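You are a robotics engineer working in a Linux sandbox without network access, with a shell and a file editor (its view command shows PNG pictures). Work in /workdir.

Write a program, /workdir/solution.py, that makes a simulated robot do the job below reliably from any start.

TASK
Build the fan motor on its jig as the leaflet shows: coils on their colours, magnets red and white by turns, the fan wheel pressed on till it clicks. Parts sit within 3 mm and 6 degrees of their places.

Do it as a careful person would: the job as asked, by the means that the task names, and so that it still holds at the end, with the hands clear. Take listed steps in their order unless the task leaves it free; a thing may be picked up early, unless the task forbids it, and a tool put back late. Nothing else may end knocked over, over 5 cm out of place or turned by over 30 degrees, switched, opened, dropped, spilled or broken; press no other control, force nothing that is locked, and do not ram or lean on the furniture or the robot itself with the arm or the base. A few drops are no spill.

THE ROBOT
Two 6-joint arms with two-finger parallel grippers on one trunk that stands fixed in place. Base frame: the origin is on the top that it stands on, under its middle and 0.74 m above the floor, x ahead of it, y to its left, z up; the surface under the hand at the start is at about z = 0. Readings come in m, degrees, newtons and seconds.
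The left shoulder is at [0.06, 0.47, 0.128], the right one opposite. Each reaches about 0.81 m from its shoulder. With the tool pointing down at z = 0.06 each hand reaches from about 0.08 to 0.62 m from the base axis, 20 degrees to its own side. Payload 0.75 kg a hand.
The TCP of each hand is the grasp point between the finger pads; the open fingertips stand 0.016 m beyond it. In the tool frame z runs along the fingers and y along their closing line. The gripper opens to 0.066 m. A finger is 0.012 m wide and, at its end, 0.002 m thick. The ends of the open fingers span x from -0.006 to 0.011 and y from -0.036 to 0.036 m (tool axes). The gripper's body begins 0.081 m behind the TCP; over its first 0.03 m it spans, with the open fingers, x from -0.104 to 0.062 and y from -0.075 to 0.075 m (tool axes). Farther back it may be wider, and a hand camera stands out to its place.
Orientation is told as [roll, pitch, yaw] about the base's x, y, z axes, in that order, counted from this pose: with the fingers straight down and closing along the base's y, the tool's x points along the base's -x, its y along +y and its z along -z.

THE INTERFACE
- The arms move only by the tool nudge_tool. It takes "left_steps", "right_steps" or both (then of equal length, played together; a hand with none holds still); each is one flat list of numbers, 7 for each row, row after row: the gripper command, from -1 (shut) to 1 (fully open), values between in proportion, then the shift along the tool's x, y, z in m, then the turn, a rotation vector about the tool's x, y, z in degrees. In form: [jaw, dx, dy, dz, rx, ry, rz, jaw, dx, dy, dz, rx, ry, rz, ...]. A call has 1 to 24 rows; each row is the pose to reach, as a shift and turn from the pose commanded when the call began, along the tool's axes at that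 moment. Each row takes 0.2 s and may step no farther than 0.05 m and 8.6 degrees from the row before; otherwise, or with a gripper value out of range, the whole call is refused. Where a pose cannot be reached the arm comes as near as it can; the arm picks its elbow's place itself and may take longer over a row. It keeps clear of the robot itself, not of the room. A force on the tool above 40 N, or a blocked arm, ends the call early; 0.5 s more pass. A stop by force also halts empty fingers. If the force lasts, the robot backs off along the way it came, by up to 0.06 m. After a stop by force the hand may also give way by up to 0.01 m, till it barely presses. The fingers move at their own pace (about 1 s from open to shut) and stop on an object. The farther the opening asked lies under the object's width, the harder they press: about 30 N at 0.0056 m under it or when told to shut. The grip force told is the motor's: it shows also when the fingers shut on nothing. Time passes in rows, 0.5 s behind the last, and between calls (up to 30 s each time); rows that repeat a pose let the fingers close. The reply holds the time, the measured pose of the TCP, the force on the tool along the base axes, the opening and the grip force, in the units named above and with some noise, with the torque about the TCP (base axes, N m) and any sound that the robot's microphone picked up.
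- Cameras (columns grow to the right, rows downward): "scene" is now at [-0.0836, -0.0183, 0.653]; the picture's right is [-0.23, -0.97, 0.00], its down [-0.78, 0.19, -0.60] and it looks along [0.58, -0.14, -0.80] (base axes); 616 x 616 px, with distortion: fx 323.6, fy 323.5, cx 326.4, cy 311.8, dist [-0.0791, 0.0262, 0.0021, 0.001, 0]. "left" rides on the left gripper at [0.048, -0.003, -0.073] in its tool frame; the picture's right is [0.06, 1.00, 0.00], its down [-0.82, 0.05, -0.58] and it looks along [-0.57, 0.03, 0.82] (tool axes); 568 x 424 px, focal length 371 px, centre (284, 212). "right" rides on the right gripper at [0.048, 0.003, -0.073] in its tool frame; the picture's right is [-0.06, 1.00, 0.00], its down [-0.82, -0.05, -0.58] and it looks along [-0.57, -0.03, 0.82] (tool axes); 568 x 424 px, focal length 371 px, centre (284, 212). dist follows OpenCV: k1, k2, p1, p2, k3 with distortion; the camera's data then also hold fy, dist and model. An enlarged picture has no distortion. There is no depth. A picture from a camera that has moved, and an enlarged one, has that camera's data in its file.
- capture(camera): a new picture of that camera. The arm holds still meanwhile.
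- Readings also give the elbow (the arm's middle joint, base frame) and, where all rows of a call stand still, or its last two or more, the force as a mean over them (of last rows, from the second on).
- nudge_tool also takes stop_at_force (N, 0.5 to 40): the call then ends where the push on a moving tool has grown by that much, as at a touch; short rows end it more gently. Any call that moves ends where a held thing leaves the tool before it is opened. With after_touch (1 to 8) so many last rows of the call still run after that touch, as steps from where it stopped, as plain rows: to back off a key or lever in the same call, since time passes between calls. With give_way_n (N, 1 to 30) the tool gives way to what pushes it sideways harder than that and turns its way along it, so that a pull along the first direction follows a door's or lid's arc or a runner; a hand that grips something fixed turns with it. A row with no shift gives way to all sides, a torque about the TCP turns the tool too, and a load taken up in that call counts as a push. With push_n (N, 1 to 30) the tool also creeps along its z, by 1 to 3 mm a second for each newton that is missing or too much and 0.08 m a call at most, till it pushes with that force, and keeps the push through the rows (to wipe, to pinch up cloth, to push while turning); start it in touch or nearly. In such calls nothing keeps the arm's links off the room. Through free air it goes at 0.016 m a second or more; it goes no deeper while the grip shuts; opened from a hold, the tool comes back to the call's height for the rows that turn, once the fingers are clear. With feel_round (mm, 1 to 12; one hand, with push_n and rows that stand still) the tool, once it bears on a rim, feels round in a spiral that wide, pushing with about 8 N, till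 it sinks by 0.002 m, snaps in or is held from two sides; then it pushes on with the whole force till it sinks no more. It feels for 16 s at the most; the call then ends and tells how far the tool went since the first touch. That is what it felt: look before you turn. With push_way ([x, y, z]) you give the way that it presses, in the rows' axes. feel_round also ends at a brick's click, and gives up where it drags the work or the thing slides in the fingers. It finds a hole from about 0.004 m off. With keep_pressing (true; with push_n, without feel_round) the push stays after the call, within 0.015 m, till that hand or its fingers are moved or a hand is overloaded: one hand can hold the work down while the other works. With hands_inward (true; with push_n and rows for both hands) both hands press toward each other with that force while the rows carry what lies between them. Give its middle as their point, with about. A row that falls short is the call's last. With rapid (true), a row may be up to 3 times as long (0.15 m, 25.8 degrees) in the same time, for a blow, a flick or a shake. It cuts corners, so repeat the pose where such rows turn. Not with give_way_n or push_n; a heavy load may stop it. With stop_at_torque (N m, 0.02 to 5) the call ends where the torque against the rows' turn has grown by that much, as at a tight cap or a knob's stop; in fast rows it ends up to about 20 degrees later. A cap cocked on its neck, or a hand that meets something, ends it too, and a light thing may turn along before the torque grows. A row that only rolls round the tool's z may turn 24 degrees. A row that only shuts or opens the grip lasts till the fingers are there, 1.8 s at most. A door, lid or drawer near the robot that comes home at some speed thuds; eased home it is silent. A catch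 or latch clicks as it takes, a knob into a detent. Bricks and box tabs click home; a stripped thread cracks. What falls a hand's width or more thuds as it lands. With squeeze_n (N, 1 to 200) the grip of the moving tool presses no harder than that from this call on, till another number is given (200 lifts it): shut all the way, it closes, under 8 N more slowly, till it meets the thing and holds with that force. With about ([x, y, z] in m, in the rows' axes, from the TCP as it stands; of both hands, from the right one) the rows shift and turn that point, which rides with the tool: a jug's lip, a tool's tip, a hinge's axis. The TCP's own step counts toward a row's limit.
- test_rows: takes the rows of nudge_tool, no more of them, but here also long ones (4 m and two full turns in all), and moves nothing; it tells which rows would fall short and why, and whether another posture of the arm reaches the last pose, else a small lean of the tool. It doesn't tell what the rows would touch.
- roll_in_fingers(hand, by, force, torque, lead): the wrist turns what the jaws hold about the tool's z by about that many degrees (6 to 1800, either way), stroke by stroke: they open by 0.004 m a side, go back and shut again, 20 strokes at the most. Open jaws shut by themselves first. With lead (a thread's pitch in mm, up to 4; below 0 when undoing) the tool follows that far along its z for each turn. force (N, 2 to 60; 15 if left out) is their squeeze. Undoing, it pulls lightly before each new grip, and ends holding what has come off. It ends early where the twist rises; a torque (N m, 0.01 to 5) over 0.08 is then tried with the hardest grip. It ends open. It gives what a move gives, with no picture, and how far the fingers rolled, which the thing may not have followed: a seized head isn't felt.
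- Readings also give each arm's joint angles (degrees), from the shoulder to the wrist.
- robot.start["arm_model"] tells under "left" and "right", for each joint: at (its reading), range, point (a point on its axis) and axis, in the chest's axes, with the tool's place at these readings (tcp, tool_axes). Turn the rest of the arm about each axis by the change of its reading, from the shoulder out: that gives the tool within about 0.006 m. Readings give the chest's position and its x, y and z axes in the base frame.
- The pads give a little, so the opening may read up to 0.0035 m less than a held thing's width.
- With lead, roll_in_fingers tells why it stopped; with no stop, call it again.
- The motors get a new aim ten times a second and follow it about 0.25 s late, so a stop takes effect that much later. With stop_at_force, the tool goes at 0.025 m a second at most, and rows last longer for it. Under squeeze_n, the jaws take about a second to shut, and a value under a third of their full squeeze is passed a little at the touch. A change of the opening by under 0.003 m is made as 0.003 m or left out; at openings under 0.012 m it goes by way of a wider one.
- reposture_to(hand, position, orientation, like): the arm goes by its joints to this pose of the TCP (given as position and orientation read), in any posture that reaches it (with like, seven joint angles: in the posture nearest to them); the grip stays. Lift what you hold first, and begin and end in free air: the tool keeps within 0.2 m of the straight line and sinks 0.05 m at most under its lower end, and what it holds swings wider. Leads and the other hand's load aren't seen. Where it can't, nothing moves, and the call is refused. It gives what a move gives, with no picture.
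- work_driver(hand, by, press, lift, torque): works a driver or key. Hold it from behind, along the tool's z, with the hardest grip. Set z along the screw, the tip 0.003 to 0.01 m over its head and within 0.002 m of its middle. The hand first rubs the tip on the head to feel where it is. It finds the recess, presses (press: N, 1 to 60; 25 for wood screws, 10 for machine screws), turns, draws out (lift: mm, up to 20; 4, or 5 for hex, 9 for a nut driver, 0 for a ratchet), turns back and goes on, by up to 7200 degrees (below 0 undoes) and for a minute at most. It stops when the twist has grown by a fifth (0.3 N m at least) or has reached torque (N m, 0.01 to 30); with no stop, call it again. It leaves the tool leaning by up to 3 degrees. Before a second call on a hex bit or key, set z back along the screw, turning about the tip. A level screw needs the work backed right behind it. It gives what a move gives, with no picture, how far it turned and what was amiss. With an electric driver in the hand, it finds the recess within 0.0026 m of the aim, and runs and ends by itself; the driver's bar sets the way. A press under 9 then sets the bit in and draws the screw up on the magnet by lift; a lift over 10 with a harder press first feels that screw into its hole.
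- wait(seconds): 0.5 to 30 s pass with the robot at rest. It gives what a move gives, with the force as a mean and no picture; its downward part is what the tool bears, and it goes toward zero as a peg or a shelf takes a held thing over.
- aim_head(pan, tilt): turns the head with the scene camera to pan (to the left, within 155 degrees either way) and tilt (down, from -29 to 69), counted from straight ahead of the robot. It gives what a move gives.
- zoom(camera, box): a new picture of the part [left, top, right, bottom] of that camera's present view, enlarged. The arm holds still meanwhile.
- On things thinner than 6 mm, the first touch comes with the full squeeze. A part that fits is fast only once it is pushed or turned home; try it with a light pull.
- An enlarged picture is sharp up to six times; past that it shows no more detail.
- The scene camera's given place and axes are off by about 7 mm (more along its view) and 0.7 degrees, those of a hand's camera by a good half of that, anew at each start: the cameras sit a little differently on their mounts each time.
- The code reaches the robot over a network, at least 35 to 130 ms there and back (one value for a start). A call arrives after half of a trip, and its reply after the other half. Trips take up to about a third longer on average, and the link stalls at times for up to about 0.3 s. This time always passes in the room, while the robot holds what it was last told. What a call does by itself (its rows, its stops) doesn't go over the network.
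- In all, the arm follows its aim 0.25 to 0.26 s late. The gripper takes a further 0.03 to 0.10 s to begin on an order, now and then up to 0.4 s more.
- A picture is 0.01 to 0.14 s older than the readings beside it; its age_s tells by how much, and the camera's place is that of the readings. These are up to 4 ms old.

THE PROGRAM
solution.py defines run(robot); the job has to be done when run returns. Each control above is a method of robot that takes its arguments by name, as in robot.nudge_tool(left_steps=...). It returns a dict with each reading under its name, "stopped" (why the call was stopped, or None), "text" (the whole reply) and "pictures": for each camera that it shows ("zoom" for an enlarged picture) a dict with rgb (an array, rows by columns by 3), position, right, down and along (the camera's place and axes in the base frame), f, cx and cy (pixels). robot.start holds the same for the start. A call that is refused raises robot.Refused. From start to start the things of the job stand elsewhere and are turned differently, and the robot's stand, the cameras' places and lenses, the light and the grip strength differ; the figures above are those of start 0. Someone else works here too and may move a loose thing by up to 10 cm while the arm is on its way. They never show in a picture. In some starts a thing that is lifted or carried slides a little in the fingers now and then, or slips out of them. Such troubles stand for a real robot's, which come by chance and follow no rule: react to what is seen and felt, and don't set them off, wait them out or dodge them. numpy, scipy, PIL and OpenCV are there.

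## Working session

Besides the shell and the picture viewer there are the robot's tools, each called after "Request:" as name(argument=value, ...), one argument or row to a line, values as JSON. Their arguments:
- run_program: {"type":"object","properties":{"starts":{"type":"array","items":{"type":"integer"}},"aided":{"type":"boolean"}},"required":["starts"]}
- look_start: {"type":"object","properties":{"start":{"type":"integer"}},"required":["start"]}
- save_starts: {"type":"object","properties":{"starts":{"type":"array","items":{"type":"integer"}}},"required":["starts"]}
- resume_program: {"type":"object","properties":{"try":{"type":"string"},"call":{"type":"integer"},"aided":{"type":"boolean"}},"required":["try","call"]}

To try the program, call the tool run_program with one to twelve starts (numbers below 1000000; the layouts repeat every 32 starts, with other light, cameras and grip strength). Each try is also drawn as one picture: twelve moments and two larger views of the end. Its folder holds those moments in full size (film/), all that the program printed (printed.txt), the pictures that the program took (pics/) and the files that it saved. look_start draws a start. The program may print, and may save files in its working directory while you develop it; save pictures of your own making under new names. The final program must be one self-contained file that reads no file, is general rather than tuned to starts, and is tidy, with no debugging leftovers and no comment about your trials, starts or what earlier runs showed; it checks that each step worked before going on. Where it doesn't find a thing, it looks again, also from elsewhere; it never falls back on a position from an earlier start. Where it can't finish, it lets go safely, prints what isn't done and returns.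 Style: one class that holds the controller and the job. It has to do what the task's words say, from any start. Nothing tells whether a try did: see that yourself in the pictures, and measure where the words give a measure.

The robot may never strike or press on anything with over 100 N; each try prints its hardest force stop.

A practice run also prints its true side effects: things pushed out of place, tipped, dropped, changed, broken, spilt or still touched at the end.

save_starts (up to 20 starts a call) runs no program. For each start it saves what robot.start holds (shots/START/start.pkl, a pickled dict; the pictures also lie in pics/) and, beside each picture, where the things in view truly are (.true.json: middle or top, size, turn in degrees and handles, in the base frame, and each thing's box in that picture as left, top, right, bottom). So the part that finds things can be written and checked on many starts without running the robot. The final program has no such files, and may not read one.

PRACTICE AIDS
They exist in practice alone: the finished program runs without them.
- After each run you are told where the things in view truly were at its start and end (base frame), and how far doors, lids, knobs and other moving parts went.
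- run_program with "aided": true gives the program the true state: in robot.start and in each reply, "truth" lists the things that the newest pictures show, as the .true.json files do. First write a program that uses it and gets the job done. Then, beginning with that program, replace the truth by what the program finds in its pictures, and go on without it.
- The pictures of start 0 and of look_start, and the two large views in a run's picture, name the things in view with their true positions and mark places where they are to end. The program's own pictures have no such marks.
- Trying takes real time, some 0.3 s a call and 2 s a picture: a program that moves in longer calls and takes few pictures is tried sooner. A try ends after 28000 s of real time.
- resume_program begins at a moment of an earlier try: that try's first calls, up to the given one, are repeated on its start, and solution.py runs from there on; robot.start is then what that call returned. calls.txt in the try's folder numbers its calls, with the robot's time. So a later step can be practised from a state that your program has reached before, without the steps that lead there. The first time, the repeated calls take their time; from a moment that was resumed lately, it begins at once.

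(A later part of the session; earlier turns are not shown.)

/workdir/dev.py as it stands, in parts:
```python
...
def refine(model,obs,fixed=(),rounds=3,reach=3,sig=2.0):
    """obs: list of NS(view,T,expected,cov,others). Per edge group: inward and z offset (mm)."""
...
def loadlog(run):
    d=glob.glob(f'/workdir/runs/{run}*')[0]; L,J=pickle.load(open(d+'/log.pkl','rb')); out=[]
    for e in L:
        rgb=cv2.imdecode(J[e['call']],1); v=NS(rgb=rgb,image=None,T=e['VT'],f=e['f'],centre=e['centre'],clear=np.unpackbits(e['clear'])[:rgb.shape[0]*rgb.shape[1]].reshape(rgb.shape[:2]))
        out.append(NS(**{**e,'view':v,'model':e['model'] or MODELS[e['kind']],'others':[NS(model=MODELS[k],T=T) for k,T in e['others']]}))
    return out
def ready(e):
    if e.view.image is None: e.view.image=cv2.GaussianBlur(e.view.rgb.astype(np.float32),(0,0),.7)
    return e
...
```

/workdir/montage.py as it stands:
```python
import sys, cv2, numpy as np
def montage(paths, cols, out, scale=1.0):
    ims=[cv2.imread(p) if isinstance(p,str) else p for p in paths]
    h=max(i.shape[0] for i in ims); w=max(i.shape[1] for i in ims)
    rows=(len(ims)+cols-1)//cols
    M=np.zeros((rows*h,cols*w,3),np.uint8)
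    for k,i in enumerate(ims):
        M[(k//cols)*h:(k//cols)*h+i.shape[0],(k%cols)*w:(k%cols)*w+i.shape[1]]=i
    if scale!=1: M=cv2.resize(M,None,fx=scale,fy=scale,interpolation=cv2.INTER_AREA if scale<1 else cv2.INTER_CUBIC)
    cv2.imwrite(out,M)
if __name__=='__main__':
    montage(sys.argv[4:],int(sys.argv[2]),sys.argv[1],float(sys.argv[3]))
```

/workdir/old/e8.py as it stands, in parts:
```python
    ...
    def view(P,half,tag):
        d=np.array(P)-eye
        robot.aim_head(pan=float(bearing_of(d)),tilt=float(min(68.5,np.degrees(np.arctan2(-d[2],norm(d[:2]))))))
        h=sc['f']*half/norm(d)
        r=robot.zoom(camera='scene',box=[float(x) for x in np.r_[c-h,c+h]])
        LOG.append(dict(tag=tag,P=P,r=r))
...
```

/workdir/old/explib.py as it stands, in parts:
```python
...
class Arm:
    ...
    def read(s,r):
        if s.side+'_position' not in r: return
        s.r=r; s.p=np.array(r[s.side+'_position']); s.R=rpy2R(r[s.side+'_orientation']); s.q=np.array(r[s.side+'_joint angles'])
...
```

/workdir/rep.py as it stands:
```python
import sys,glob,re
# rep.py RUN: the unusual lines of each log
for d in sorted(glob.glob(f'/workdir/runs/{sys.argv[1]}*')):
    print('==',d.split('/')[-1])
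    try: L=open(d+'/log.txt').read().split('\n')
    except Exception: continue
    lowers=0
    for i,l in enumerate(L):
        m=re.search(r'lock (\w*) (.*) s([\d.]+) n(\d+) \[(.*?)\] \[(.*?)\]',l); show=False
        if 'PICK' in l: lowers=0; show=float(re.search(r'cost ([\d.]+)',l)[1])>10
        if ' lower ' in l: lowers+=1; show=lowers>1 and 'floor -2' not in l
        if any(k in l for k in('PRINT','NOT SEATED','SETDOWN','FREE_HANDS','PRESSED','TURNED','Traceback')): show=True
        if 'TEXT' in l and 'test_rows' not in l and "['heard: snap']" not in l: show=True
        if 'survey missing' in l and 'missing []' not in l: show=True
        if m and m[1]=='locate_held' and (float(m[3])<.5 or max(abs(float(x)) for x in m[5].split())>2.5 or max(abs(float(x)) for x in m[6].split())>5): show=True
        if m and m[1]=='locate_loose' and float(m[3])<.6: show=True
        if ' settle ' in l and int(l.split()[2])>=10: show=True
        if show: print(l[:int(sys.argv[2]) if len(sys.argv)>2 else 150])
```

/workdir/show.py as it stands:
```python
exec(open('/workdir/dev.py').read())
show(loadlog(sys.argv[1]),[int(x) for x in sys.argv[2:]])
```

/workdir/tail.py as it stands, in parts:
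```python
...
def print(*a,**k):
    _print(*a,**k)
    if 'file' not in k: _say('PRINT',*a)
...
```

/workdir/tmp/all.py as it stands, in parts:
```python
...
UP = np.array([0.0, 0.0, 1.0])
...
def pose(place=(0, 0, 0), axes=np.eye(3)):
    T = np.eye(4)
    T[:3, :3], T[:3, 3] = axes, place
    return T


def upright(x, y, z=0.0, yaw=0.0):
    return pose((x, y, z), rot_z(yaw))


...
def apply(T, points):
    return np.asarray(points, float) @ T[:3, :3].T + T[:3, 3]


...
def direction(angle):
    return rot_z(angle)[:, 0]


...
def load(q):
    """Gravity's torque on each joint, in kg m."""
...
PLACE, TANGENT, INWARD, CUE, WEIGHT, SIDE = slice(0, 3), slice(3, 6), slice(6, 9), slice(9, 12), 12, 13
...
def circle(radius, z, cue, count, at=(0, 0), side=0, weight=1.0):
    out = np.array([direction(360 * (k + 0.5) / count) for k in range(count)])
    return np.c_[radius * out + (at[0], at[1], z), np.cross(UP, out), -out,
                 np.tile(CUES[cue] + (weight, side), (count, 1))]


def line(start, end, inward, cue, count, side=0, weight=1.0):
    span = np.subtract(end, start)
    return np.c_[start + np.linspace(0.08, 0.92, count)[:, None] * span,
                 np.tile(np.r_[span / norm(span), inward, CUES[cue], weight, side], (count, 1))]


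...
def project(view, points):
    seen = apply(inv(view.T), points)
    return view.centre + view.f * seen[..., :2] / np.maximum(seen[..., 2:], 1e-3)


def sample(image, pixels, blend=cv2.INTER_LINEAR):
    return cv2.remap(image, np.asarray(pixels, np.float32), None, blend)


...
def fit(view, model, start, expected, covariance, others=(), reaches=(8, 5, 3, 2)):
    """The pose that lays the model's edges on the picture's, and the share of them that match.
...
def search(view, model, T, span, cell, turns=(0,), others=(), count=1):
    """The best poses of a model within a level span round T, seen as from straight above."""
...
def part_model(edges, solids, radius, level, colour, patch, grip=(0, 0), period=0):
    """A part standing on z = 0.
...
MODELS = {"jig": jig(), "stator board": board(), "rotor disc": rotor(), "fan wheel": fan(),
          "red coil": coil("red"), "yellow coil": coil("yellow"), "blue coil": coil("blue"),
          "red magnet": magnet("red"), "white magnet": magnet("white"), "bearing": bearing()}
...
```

```bash
cd /workdir; python3 rep.py 025_start7 220; python3 rep.py 025_start11 220;  python3 rep.py 025_start32 220; grep -B3 -A1 "no hand gets" runs/025_start7/log.txt | cut -c1-420 | head -12; grep -c test_rows runs/025_start{7,11,32}/calls.txt
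```

```text
== 025_start7
#366    lock locate_held rotor disc s0.76 n116 [0.5 -0.4 2.6] [-0.3 -0.5 0.2]
#370    lock locate_held rotor disc s0.77 n118 [0.5 -0.4 2.6] [-0.3 -0.5 0.2]
#396 SETDOWN red magnet [200 0]
#445 PRINT Trying again, because no hand gets the red magnet to its place.
#445 FREE_HANDS [('left', None, 66.1), ('right', None, 65.8)]
#498 SETDOWN red magnet [200 0]
#549 PRINT Trying again, because no hand gets the red magnet to its place.
#549 FREE_HANDS [('left', None, 66.1), ('right', None, 65.8)]
#631 SETDOWN white magnet [200 0]
#682 PRINT Trying again, because no hand gets the white magnet to its place.
#682 FREE_HANDS [('left', None, 65.8), ('right', None, 65.5)]
#758 SETDOWN white magnet [200 0]
#809 PRINT Trying again, because no hand gets the white magnet to its place.
#809 FREE_HANDS [('left', None, 66.1), ('right', None, 65.5)]
#855 TURNED 0 -0.5 [([0.34, 0.099, 0.048], [0.035, 0.062], 149.0, 0)]
#888 PRESSED True 12 [([0.34, 0.098, 0.065], [0.053, 0.078], 149.0, 0)]
#890 PRINT t=831 built 20 clicked True notseated 0 setdown 4
== 025_start11
#425 SETDOWN red magnet [200 0]
#476 PRINT Trying again, because no hand gets the red magnet to its place.
#476 FREE_HANDS [('left', None, 65.8), ('right', None, 66.0)]
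#530 SETDOWN red magnet [200 0]
#579 PRINT Trying again, because no hand gets the red magnet to its place.
#579 FREE_HANDS [('left', None, 65.8), ('right', None, 65.8)]
#803 PRINT Trying again, because no hand gets the white magnet to its place.
#803 FREE_HANDS [('left', None, 66.0), ('right', None, 66.0)]
#829 SETDOWN white magnet [200 0]
#878 PRINT Trying again, because no hand gets the white magnet to its place.
#878 FREE_HANDS [('left', None, 66.0), ('right', None, 66.0)]
#953 PICK white magnet right [128 -353 0] cost 11.4 lean -20 pick 60 place -100 lift 0 t=779
#987 TURNED 8 -0.0 [([0.339, 0.1, 0.048], [0.035, 0.062], 90.0, 0)]
#1028 PRESSED True 13 [([0.339, 0.1, 0.065], [0.052, 0.078], 29.0, 0)]
#1030 PRINT t=897 built 20 clicked True notseated 0 setdown 3
== 025_start32
#69    lock locate_loose red coil s0.00 n0 [0.0 0.0 0.0] [0.0 0.0 0.0]
#69 PRINT Trying again, because the red coil is not where it was seen.
#69 FREE_HANDS [('left', None, 66.0), ('right', None, 33.0)]
#454 PRINT Trying again, because no hand gets the blue coil to its place.
#454 FREE_HANDS [('left', None, 65.8), ('right', None, 33.0)]
#590    lower 3 floor 0 [-0.2 0.1 0.0] F [-0.2, 1.5, 0.4]
#751   TEXT nudge_tool None ["right hand out of reach, approached as far as the arm can: row 1 (row 1: the arm would meet the robot's body; short by 0.003 m and 0.0 degrees)"]
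#753   TEXT nudge_tool None ["right hand out of reach, approached as far as the arm can: row 2 (row 2: the arm would meet the robot's body; short by 0.008 m and 0.0 degrees)"]
#755   TEXT nudge_tool None ["right hand out of reach, approached as far as the arm can: row 1 (row 1: the arm would meet the robot's body; short by 0.005 m and 0.0 degrees)"]
#780 TURNED 0 -0.2 [([0.34, -0.101, 0.048], [0.035, 0.062], 29.0, 0)]
#793    lock locate_held fan wheel s0.61 n57 [0.1 -0.0 -3.6] [0.1 -0.3 1.2]
#799    lock locate_held fan wheel s0.40 n35 [-2.5 -3.9 1.4] [-0.8 -0.8 1.4]
#809    settle 10 [-0.3 1.1 2.8]
#819    settle 10 [0.6 1.8 1.4]
#832    lower 3 floor 0 [-1.1 -0.5 4.8] F [-2.8, -2.3, 17.4]
#838    lower 4 floor 0 [-2.1 -0.2 4.4] F [-4.3, -1.9, 19.0]
#857 PRESSED True 15 []
#858 PRINT t=985 built 20 clicked True notseated 0 setdown 0
#443   TEXT test_rows None ['left hand would fall short: row 2, 3 (row 2: the arm would meet the other arm; short by 0.098 m and 20.0 degrees; no clear posture reaches the last pose from here; it does with the tool turned by [-12.0, -8.0, 2.0] degrees about the base axes)']
#444   TEXT test_rows None ['left hand would fall short: row 2, 3 (row 2: the arm would meet the other arm; short by 0.071 m and 6.0 degrees; no clear posture reaches the last pose from here; it does with the tool turned by [2.0, -30.0, 4.0] degrees about the base axes)']
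#445   TEXT test_rows None ['left hand would fall short: row 2, 3 (row 2: the arm would meet the other arm; short by 0.1 m and 23.0 degrees; no clear posture reaches the last pose from here; it does with the tool turned by [-10.0, -28.0, 5.0] degrees about the base axes)']
#445 PRINT Trying again, because no hand gets the red magnet to its place.
#445 FREE_HANDS [('left', None, 66.1), ('right', None, 65.8)]
--
#547   TEXT test_rows None ['left hand would fall short: row 2, 3 (row 2: the arm would meet the other arm; short by 0.094 m and 19.0 degrees; no clear posture reaches the last pose from here; it does with the tool turned by [-12.0, -8.0, 2.0] degrees about the base axes)']
#548   TEXT test_rows None ['left hand would fall short: row 2, 3 (row 2: the arm would meet the other arm; short by 0.07 m and 6.0 degrees; no clear posture reaches the last pose from here; it does with the tool turned by [-23.0, 19.0, -5.0] degrees about the base axes)']
#549   TEXT test_rows None ['left hand would fall short: row 2, 3 (row 2: the arm would meet the other arm; short by 0.097 m and 22.0 degrees; no clear posture reaches the last pose from here; it does with the tool turned by [-10.0, -28.0, 5.0] degrees about the base axes)']
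#549 PRINT Trying again, because no hand gets the red magnet to its place.
#549 FREE_HANDS [('left', None, 66.1), ('right', None, 65.8)]
--
runs/025_start7/calls.txt:208
runs/025_start11/calls.txt:331
runs/025_start32/calls.txt:174
```

```bash
cd /workdir; awk '/TURNED/{f=1} f{print}' runs/025_start32/log.txt | cut -c1-130 | head -40; python3 show.py 025_start32 787 793 797 799 841 778; grep -h "locate_held fan" runs/02[345]*/log.txt | awk '{printf "%s %s; ", $6,$7}'
```

```text
#780 TURNED 0 -0.2 [([0.34, -0.101, 0.048], [0.035, 0.062], 29.0, 0)]
#782    lock locate_loose fan wheel s0.88 n118 [-7.7 1.6 0.3] [0.0 0.0 0.1]
#782 PICK fan wheel right [332 -286 0] cost 0.0 lean 0 pick 40 place 52 lift 0 t=781
#784    lock locate_loose fan wheel s0.64 n72 [0.1 0.1 -0.3] [-0.0 0.0 -0.2]
#787    settle 3 [-1.0 -0.1 -0.7]
#788    gap 0.0 -> 35.2 [-0.1 -0.2 0.5]
#790    lock locate_held fan wheel s0.62 n57 [0.1 -0.0 1.4] [-0.0 -0.0 -0.5]
#793    lock locate_held fan wheel s0.61 n57 [0.1 -0.0 -3.6] [0.1 -0.3 1.2]
#793    lock locate_built rotor disc s0.00 n0 [0.0 0.0 0.0] [0.0 0.0 0.0]
#793    lock locate_built jig s0.97 n81 [0.9 -0.3 0.5] [-0.0 -0.1 0.0]
#798    settle 5 [-0.5 -0.5 -0.3]
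#799    lock locate_held fan wheel s0.40 n35 [-2.5 -3.9 1.4] [-0.8 -0.8 1.4]
#799    lock locate_built rotor disc s0.00 n0 [0.0 0.0 0.0] [0.0 0.0 0.0]
#799    lock locate_built jig s0.99 n81 [-0.6 -0.1 0.1] [0.0 0.1 0.0]
#809    settle 10 [-0.3 1.1 2.8]
#819    settle 10 [0.6 1.8 1.4]
#821    lower 2 floor 0 [0.7 1.8 11.4] F [1.0, 1.9, 15.6]
#829    settle 8 [-0.6 -1.0 -1.2]
#832    lower 3 floor 0 [-1.1 -0.5 4.8] F [-2.8, -2.3, 17.4]
#834    settle 1 [-0.7 -0.3 1.2]
#838    lower 4 floor 0 [-2.1 -0.2 4.4] F [-4.3, -1.9, 19.0]
#839    gap 41.2 -> 41.1 [0.2 -0.2 -0.7]
#842    lock locate_built rotor disc s0.00 n0 [0.0 0.0 0.0] [0.0 0.0 0.0]
#842    lock seated fan wheel s0.74 n103 [0.2 1.0 0.5] [-0.1 0.2 0.3]
#842 SEATED fan wheel [340.4 -100.4 54.2] 0 []
#844    gap 0.0 -> 0.0 [-2.2 0.3 0.4]
#847    settle 3 [0.1 -0.1 -0.7]
#850    lower 3 floor -2 [1.0 0.7 0.5] F [0.4, -0.2, 15.9]
#854   TEXT nudge_tool None ['heard: snap']
#857 PRESSED True 15 []
#858 left cal [1.2 0.4 -1.1 -0.4 -1.4 -0.4 -0.1 0.8] [-16.9 -4.8 -0.7 -0.4 -0.4 0.2] bias [-0.01 -0.40 0.52 -0.05 -0.14 -0.09]
#858 right cal [1.0 0.5 -0.2 -1.0 0.8 -1.0 -0.3 0.5] [7.5 -2.8 2.3 -1.3 0.4 -0.4] bias [-0.25 0.29 0.05 -0.01 0.01 -0.05]
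#858 PRINT t=985 built 20 clicked True notseated 0 setdown 0
s0.71 n68; s0.71 n68; s0.70 n67; s0.71 n56; s0.74 n58; s0.74 n57; s0.67 n57; s0.67 n57; s0.64 n54; s0.58 n51; s0.54 n47; s0.59 n51; s0.69 n61; s0.65 n57; s0.67 n59; s0.68 n66; s0.62 n60; s0.57 n55; s0.61 n55; s0.61 n56; s0.61 n55; s0.74 n71; s0.72 n69; s0.73 n69; s0.62 n57; s0.61 n57; s0.40 n35; s0.73 n61; s0.74 n62; s0.72 n60; s0.68 n65; s0.70 n67; s0.69 n66; s0.78 n71; s0.75 n70; s0.75 n70; s0.67 n64; s0.68 n64; s0.69 n65; s0.70 n64; s0.70 n64; s0.71 n65; s0.55 n43; s0.49 n39; s0.48 n37; s0.72 n63; s0.72 n63; s0.73 n64; 
```

View /workdir/tmp/m.png

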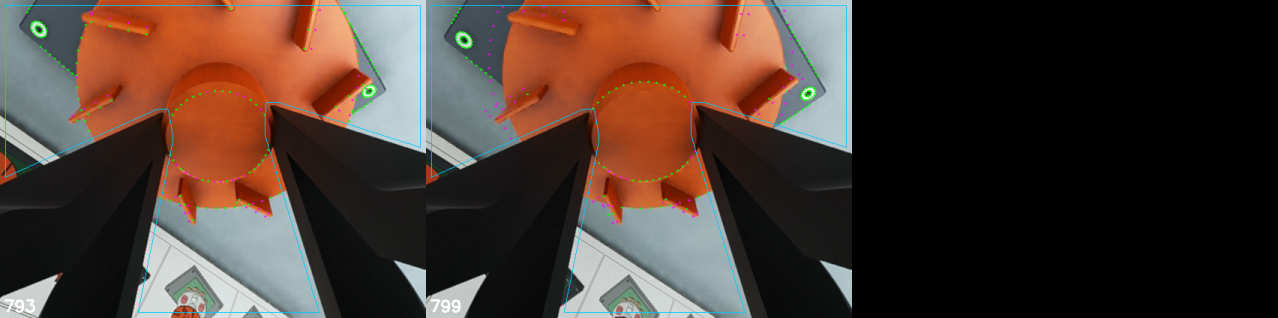

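```bash
cd /workdir; cat > tmp/fan2.py <<'E'
exec(open('dev.py').read())
E=[]
for run in [os.path.basename(d) for d in sorted(glob.glob('runs/025_*'))]:
    E+=[ready(e) for e in loadlog(run+'') if e.kind=='fan wheel' and e.score>.55]
print(len(E))
pickle.dump([(e.view.rgb,e.view.T,e.view.f,e.view.centre,e.view.clear,e.T,e.expected,e.cov,e.who) for e in E],open('tmp/fans.pkl','wb'))
ims=[]
for z in(.0125,.0135,.0145,.0155):
    acc=0;w=0
    for e in E:
        for k in range(9):
            T=e.T@upright(0,0,0,40*k)@pose((.042,-.008,0)); s=np.arange(-.016,.016,1e-4)
            P=np.dstack(np.broadcast_arrays(s[None,:],-s[:,None],z)); uv=project(e.view,apply(T,P))
            m=sample(e.view.clear,uv,cv2.INTER_NEAREST)>0
            if m.mean()<.9: continue
            g=sample(e.view.image,uv).sum(2); g=cv2.GaussianBlur(g,(0,0),1); gx,gy=cv2.Sobel(g,-1,1,0),cv2.Sobel(g,-1,0,1); a=np.hypot(gx,gy)
            acc=acc+m*a/(a+15); w=w+m
    im=cv2.cvtColor(cv2.normalize(acc/w,None,0,255,cv2.NORM_MINMAX).astype(np.uint8),cv2.COLOR_GRAY2BGR)
    for p in MODELS['fan wheel'].edges[192:200,PLACE]: cv2.circle(im,(int((p[0]-.042+.016)*1e4),int((-(p[1]+.008)+.016)*1e4)),2,(0,0,255),-1)
    cv2.putText(im,str(z),(3,15),0,.5,(0,255,0),1); ims.append(im)
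montage(ims,4,'tmp/m.png',1)
E
python3 tmp/fan2.py
```

```text
56
```

View /workdir/tmp/m.png

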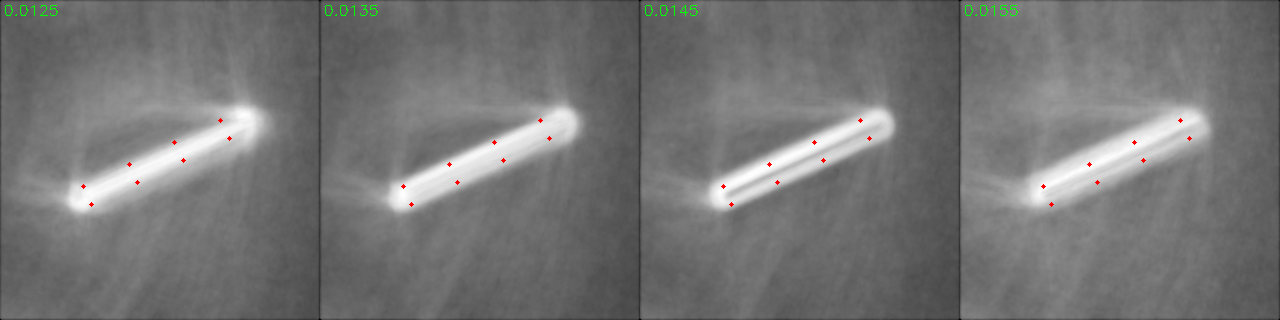

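```bash
cd /workdir; cat > tmp/fan3.py <<'E'
exec(open('dev.py').read())
D=pickle.load(open('tmp/fans.pkl','rb')); V=[NS(image=cv2.GaussianBlur(d[0].astype(np.float32),(0,0),.7),T=d[1],f=d[2],centre=d[3],clear=d[4]) for d in D]
def mk(h,cue,foot,zb=.0145):
    edges = [circle(0.052, 0.0021, "orange", 72, side=-1), circle(0.052, 0.001, "orange", 72, side=1), circle(0.0165, 0.025, "any", 48)]+foot
    for angle in range(-5, 355, 40):
        root, tip = 0.0356 * direction(angle - 15) + zb * UP, 0.05 * direction(angle) + zb * UP
        across = np.cross(UP, tip - root) / norm(tip - root)
        edges += [line(root - h * way, tip - h * way, way, cue, 4, weight=0.5) for way in (across, -across)]
    return part_model(edges, [(0, 0, 0.018, 0.003, 0.023), (0, 0, 0.0515, 0.0013, 0.0018)], 0.052, 0.002, "orange", (0.012, 0.025), (0.037, 0.013), 40)
for name,m in dict(old=mk(.001,'white',[]),a=mk(.0007,'white',[]),b=mk(.0007,'any',[]),c=mk(.0007,'any',[circle(.0185,.0022,'any',32,side=1,weight=.5)])).items():
    s=np.array([fit(v,m,d[5],d[6],d[7],(),(5,3,2)).score for v,d in zip(V,D)]); who=np.array([d[8] for d in D])
    print(name,[(w[-5:],'%.2f %.2f'%(s[who==w].min(),np.median(s[who==w]))) for w in sorted(set(who))])
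obs=[NS(view=v,T=d[5],expected=d[6],cov=d[7],others=()) for v,d in zip(V,D)]
refine(m,obs,fixed=[(0,1)])
E
python3 tmp/fan3.py
```

```text
old [('_held', '0.60 0.71'), ('loose', '0.62 0.76'), ('eated', '0.68 0.75')]
a [('_held', '0.62 0.68'), ('loose', '0.64 0.78'), ('eated', '0.67 0.77')]
b [('_held', '0.64 0.72'), ('loose', '0.67 0.78'), ('eated', '0.71 0.78')]
c [('_held', '0.64 0.71'), ('loose', '0.67 0.78'), ('eated', '0.70 0.78')]
0 [ 1.00  1.00  0.00 -1.00  1.00  1.00  0.00  0.00] out,dz [ 0.27 -0.00] sd [ 0.09  0.00] n 179 match 0.99 strength 1.00
1 [ 2.10  1.00  0.00 -1.00  1.00 -1.00  0.00  0.00] out,dz [ 0.25 -0.35] sd [ 0.07  0.19] n 2204 match 0.81 strength 0.86
2 [ 2.20  0.00  0.00  0.00  0.50  1.00  0.00  0.00] out,dz [ 0.08  0.12] sd [ 0.04  0.20] n 678 match 0.80 strength 0.82
3 [ 14.50   0.00   0.00   0.00   0.50   0.00   0.00   0.00] out,dz [ 0.11 -0.63] sd [ 0.01  0.17] n 2990 match 0.73 strength 0.95
4 [ 25.00   0.00   0.00   0.00   1.00   0.00   0.00   0.00] out,dz [ 0.11 -0.51] sd [ 0.02  0.16] n 2406 match 0.72 strength 0.85
```

```bash
cd /workdir; cat > tmp/seat.py <<'E'
import glob,re,numpy as np
np.set_printoptions(suppress=True,precision=2,linewidth=200)
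R={}
for d in sorted(glob.glob('runs/025_*')):
    if d[-2:] in('33','35','36'): continue
    for l in open(d+'/log.txt'):
        m=re.search(r'lock seated (.*) s([\d.]+) n(\d+) \[(.*?)\] \[(.*?)\]',l)
        if m:
            p=np.array(m[4].split(),float); r=np.array(m[5].split(),float)
            R.setdefault(m[1],[]).append([float(m[2]),int(m[3]),np.hypot(*p[:2]),p[2],np.hypot(*r[:2])])
for k,v in R.items(): v=np.array(v); print(k,len(v),'min',v.min(0),'med',np.median(v,0),'max',v.max(0))
E
python3 tmp/seat.py; grep -h "lock seated" runs/025_start35/log.txt | cut -c1-100
```

```text
stator board 7 min [  0.95 262.     0.41  -0.4    0.1 ] med [  0.97 289.     0.64  -0.2    0.1 ] max [  0.98 302.     0.81   0.1    0.22]
red coil 21 min [ 0.87 63.    0.2  -0.6   0.  ] med [ 0.98 77.    0.42  0.3   0.45] max [ 1.   80.    0.72  1.1   1.08]
yellow coil 21 min [ 0.89 56.    0.1  -0.7   0.1 ] med [ 0.99 77.    0.42  0.3   0.28] max [ 1.   80.    1.12  1.6   0.64]
blue coil 21 min [ 0.87 56.    0.1  -0.1   0.1 ] med [ 0.96 72.    0.5   0.7   0.32] max [ 1.   78.    0.92  1.7   0.71]
bearing 7 min [ 0.64 88.    0.22 -1.4   0.76] med [  0.77 105.     0.4   -0.5    0.99] max [  0.84 116.     0.61  -0.3    1.48]
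rotor disc 7 min [  0.84 180.     0.36  -0.6    0.  ] med [  0.88 199.     0.64  -0.3    0.2 ] max [  0.94 211.     1.9    0.2    0.28]
red magnet 21 min [ 0.76 37.    0.22 -0.4   0.22] med [ 0.96 48.    0.63  0.    0.76] max [ 0.98 50.    0.98  0.8   2.28]
white magnet 21 min [ 0.8  40.    0.1  -0.3   0.22] med [ 0.97 48.    0.54  0.4   1.4 ] max [ 0.99 50.    0.89  1.    2.26]
fan wheel 7 min [ 0.68 95.    0.3  -0.3   0.  ] med [  0.74 103.     0.78   0.4    0.14] max [  0.82 117.     1.36   0.7    0.51]
#95    lock seated stator board s0.96 n287 [1.5 -0.5 4.7] [0.0 5.9 -0.3]
#128    lock seated red coil s0.92 n42 [-3.3 2.8 -4.1] [1.6 -3.4 -0.1]
#158    lock seated red coil s0.85 n40 [-1.8 1.7 -1.9] [0.5 -4.2 -0.1]
#200    lock seated red coil s0.93 n71 [-0.7 -1.0 -0.3] [0.3 -4.9 -0.0]
#412    lock seated yellow coil s0.46 n22 [-1.9 0.7 -0.9] [-0.3 0.9 0.0]
#474    lock seated yellow coil s0.94 n67 [-1.9 0.1 -0.5] [0.3 -4.9 -0.0]
#509    lock seated yellow coil s1.00 n51 [-3.3 0.1 -1.6] [0.5 -2.3 -0.1]
#543    lock seated blue coil s0.30 n23 [2.6 -5.0 4.7] [3.5 1.9 -0.4]
#581    lock seated blue coil s0.99 n67 [-2.0 0.5 -0.1] [0.6 -4.9 -0.1]
#617    lock seated blue coil s0.68 n50 [2.4 1.8 0.1] [-5.1 2.0 0.5]
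#653    lock seated bearing s0.32 n43 [4.5 1.7 3.6] [1.9 1.9 -0.2]
#716    lock seated rotor disc s0.91 n210 [0.2 -0.9 -1.7] [0.2 -6.7 -0.3]
#750    lock seated red magnet s0.98 n49 [-0.5 -0.4 0.1] [0.5 -0.9 0.0]
#780    lock seated red magnet s0.96 n48 [-0.3 -0.8 -1.4] [-1.7 -2.0 -0.0]
#827    lock seated red magnet s0.97 n48 [-0.3 -0.8 0.3] [0.6 -0.5 0.0]
#857    lock seated white magnet s0.99 n49 [0.2 -0.5 -0.7] [-0.8 -1.7 -0.0]
#884    lock seated white magnet s0.98 n49 [0.2 -0.2 -0.1] [-1.7 -2.5 -0.0]
#914    lock seated white magnet s0.99 n48 [-0.4 0.4 0.7] [0.9 -0.5 0.0]
#944    lock seated fan wheel s0.74 n101 [0.6 -0.0 0.3] [0.0 -0.2 0.1]
```

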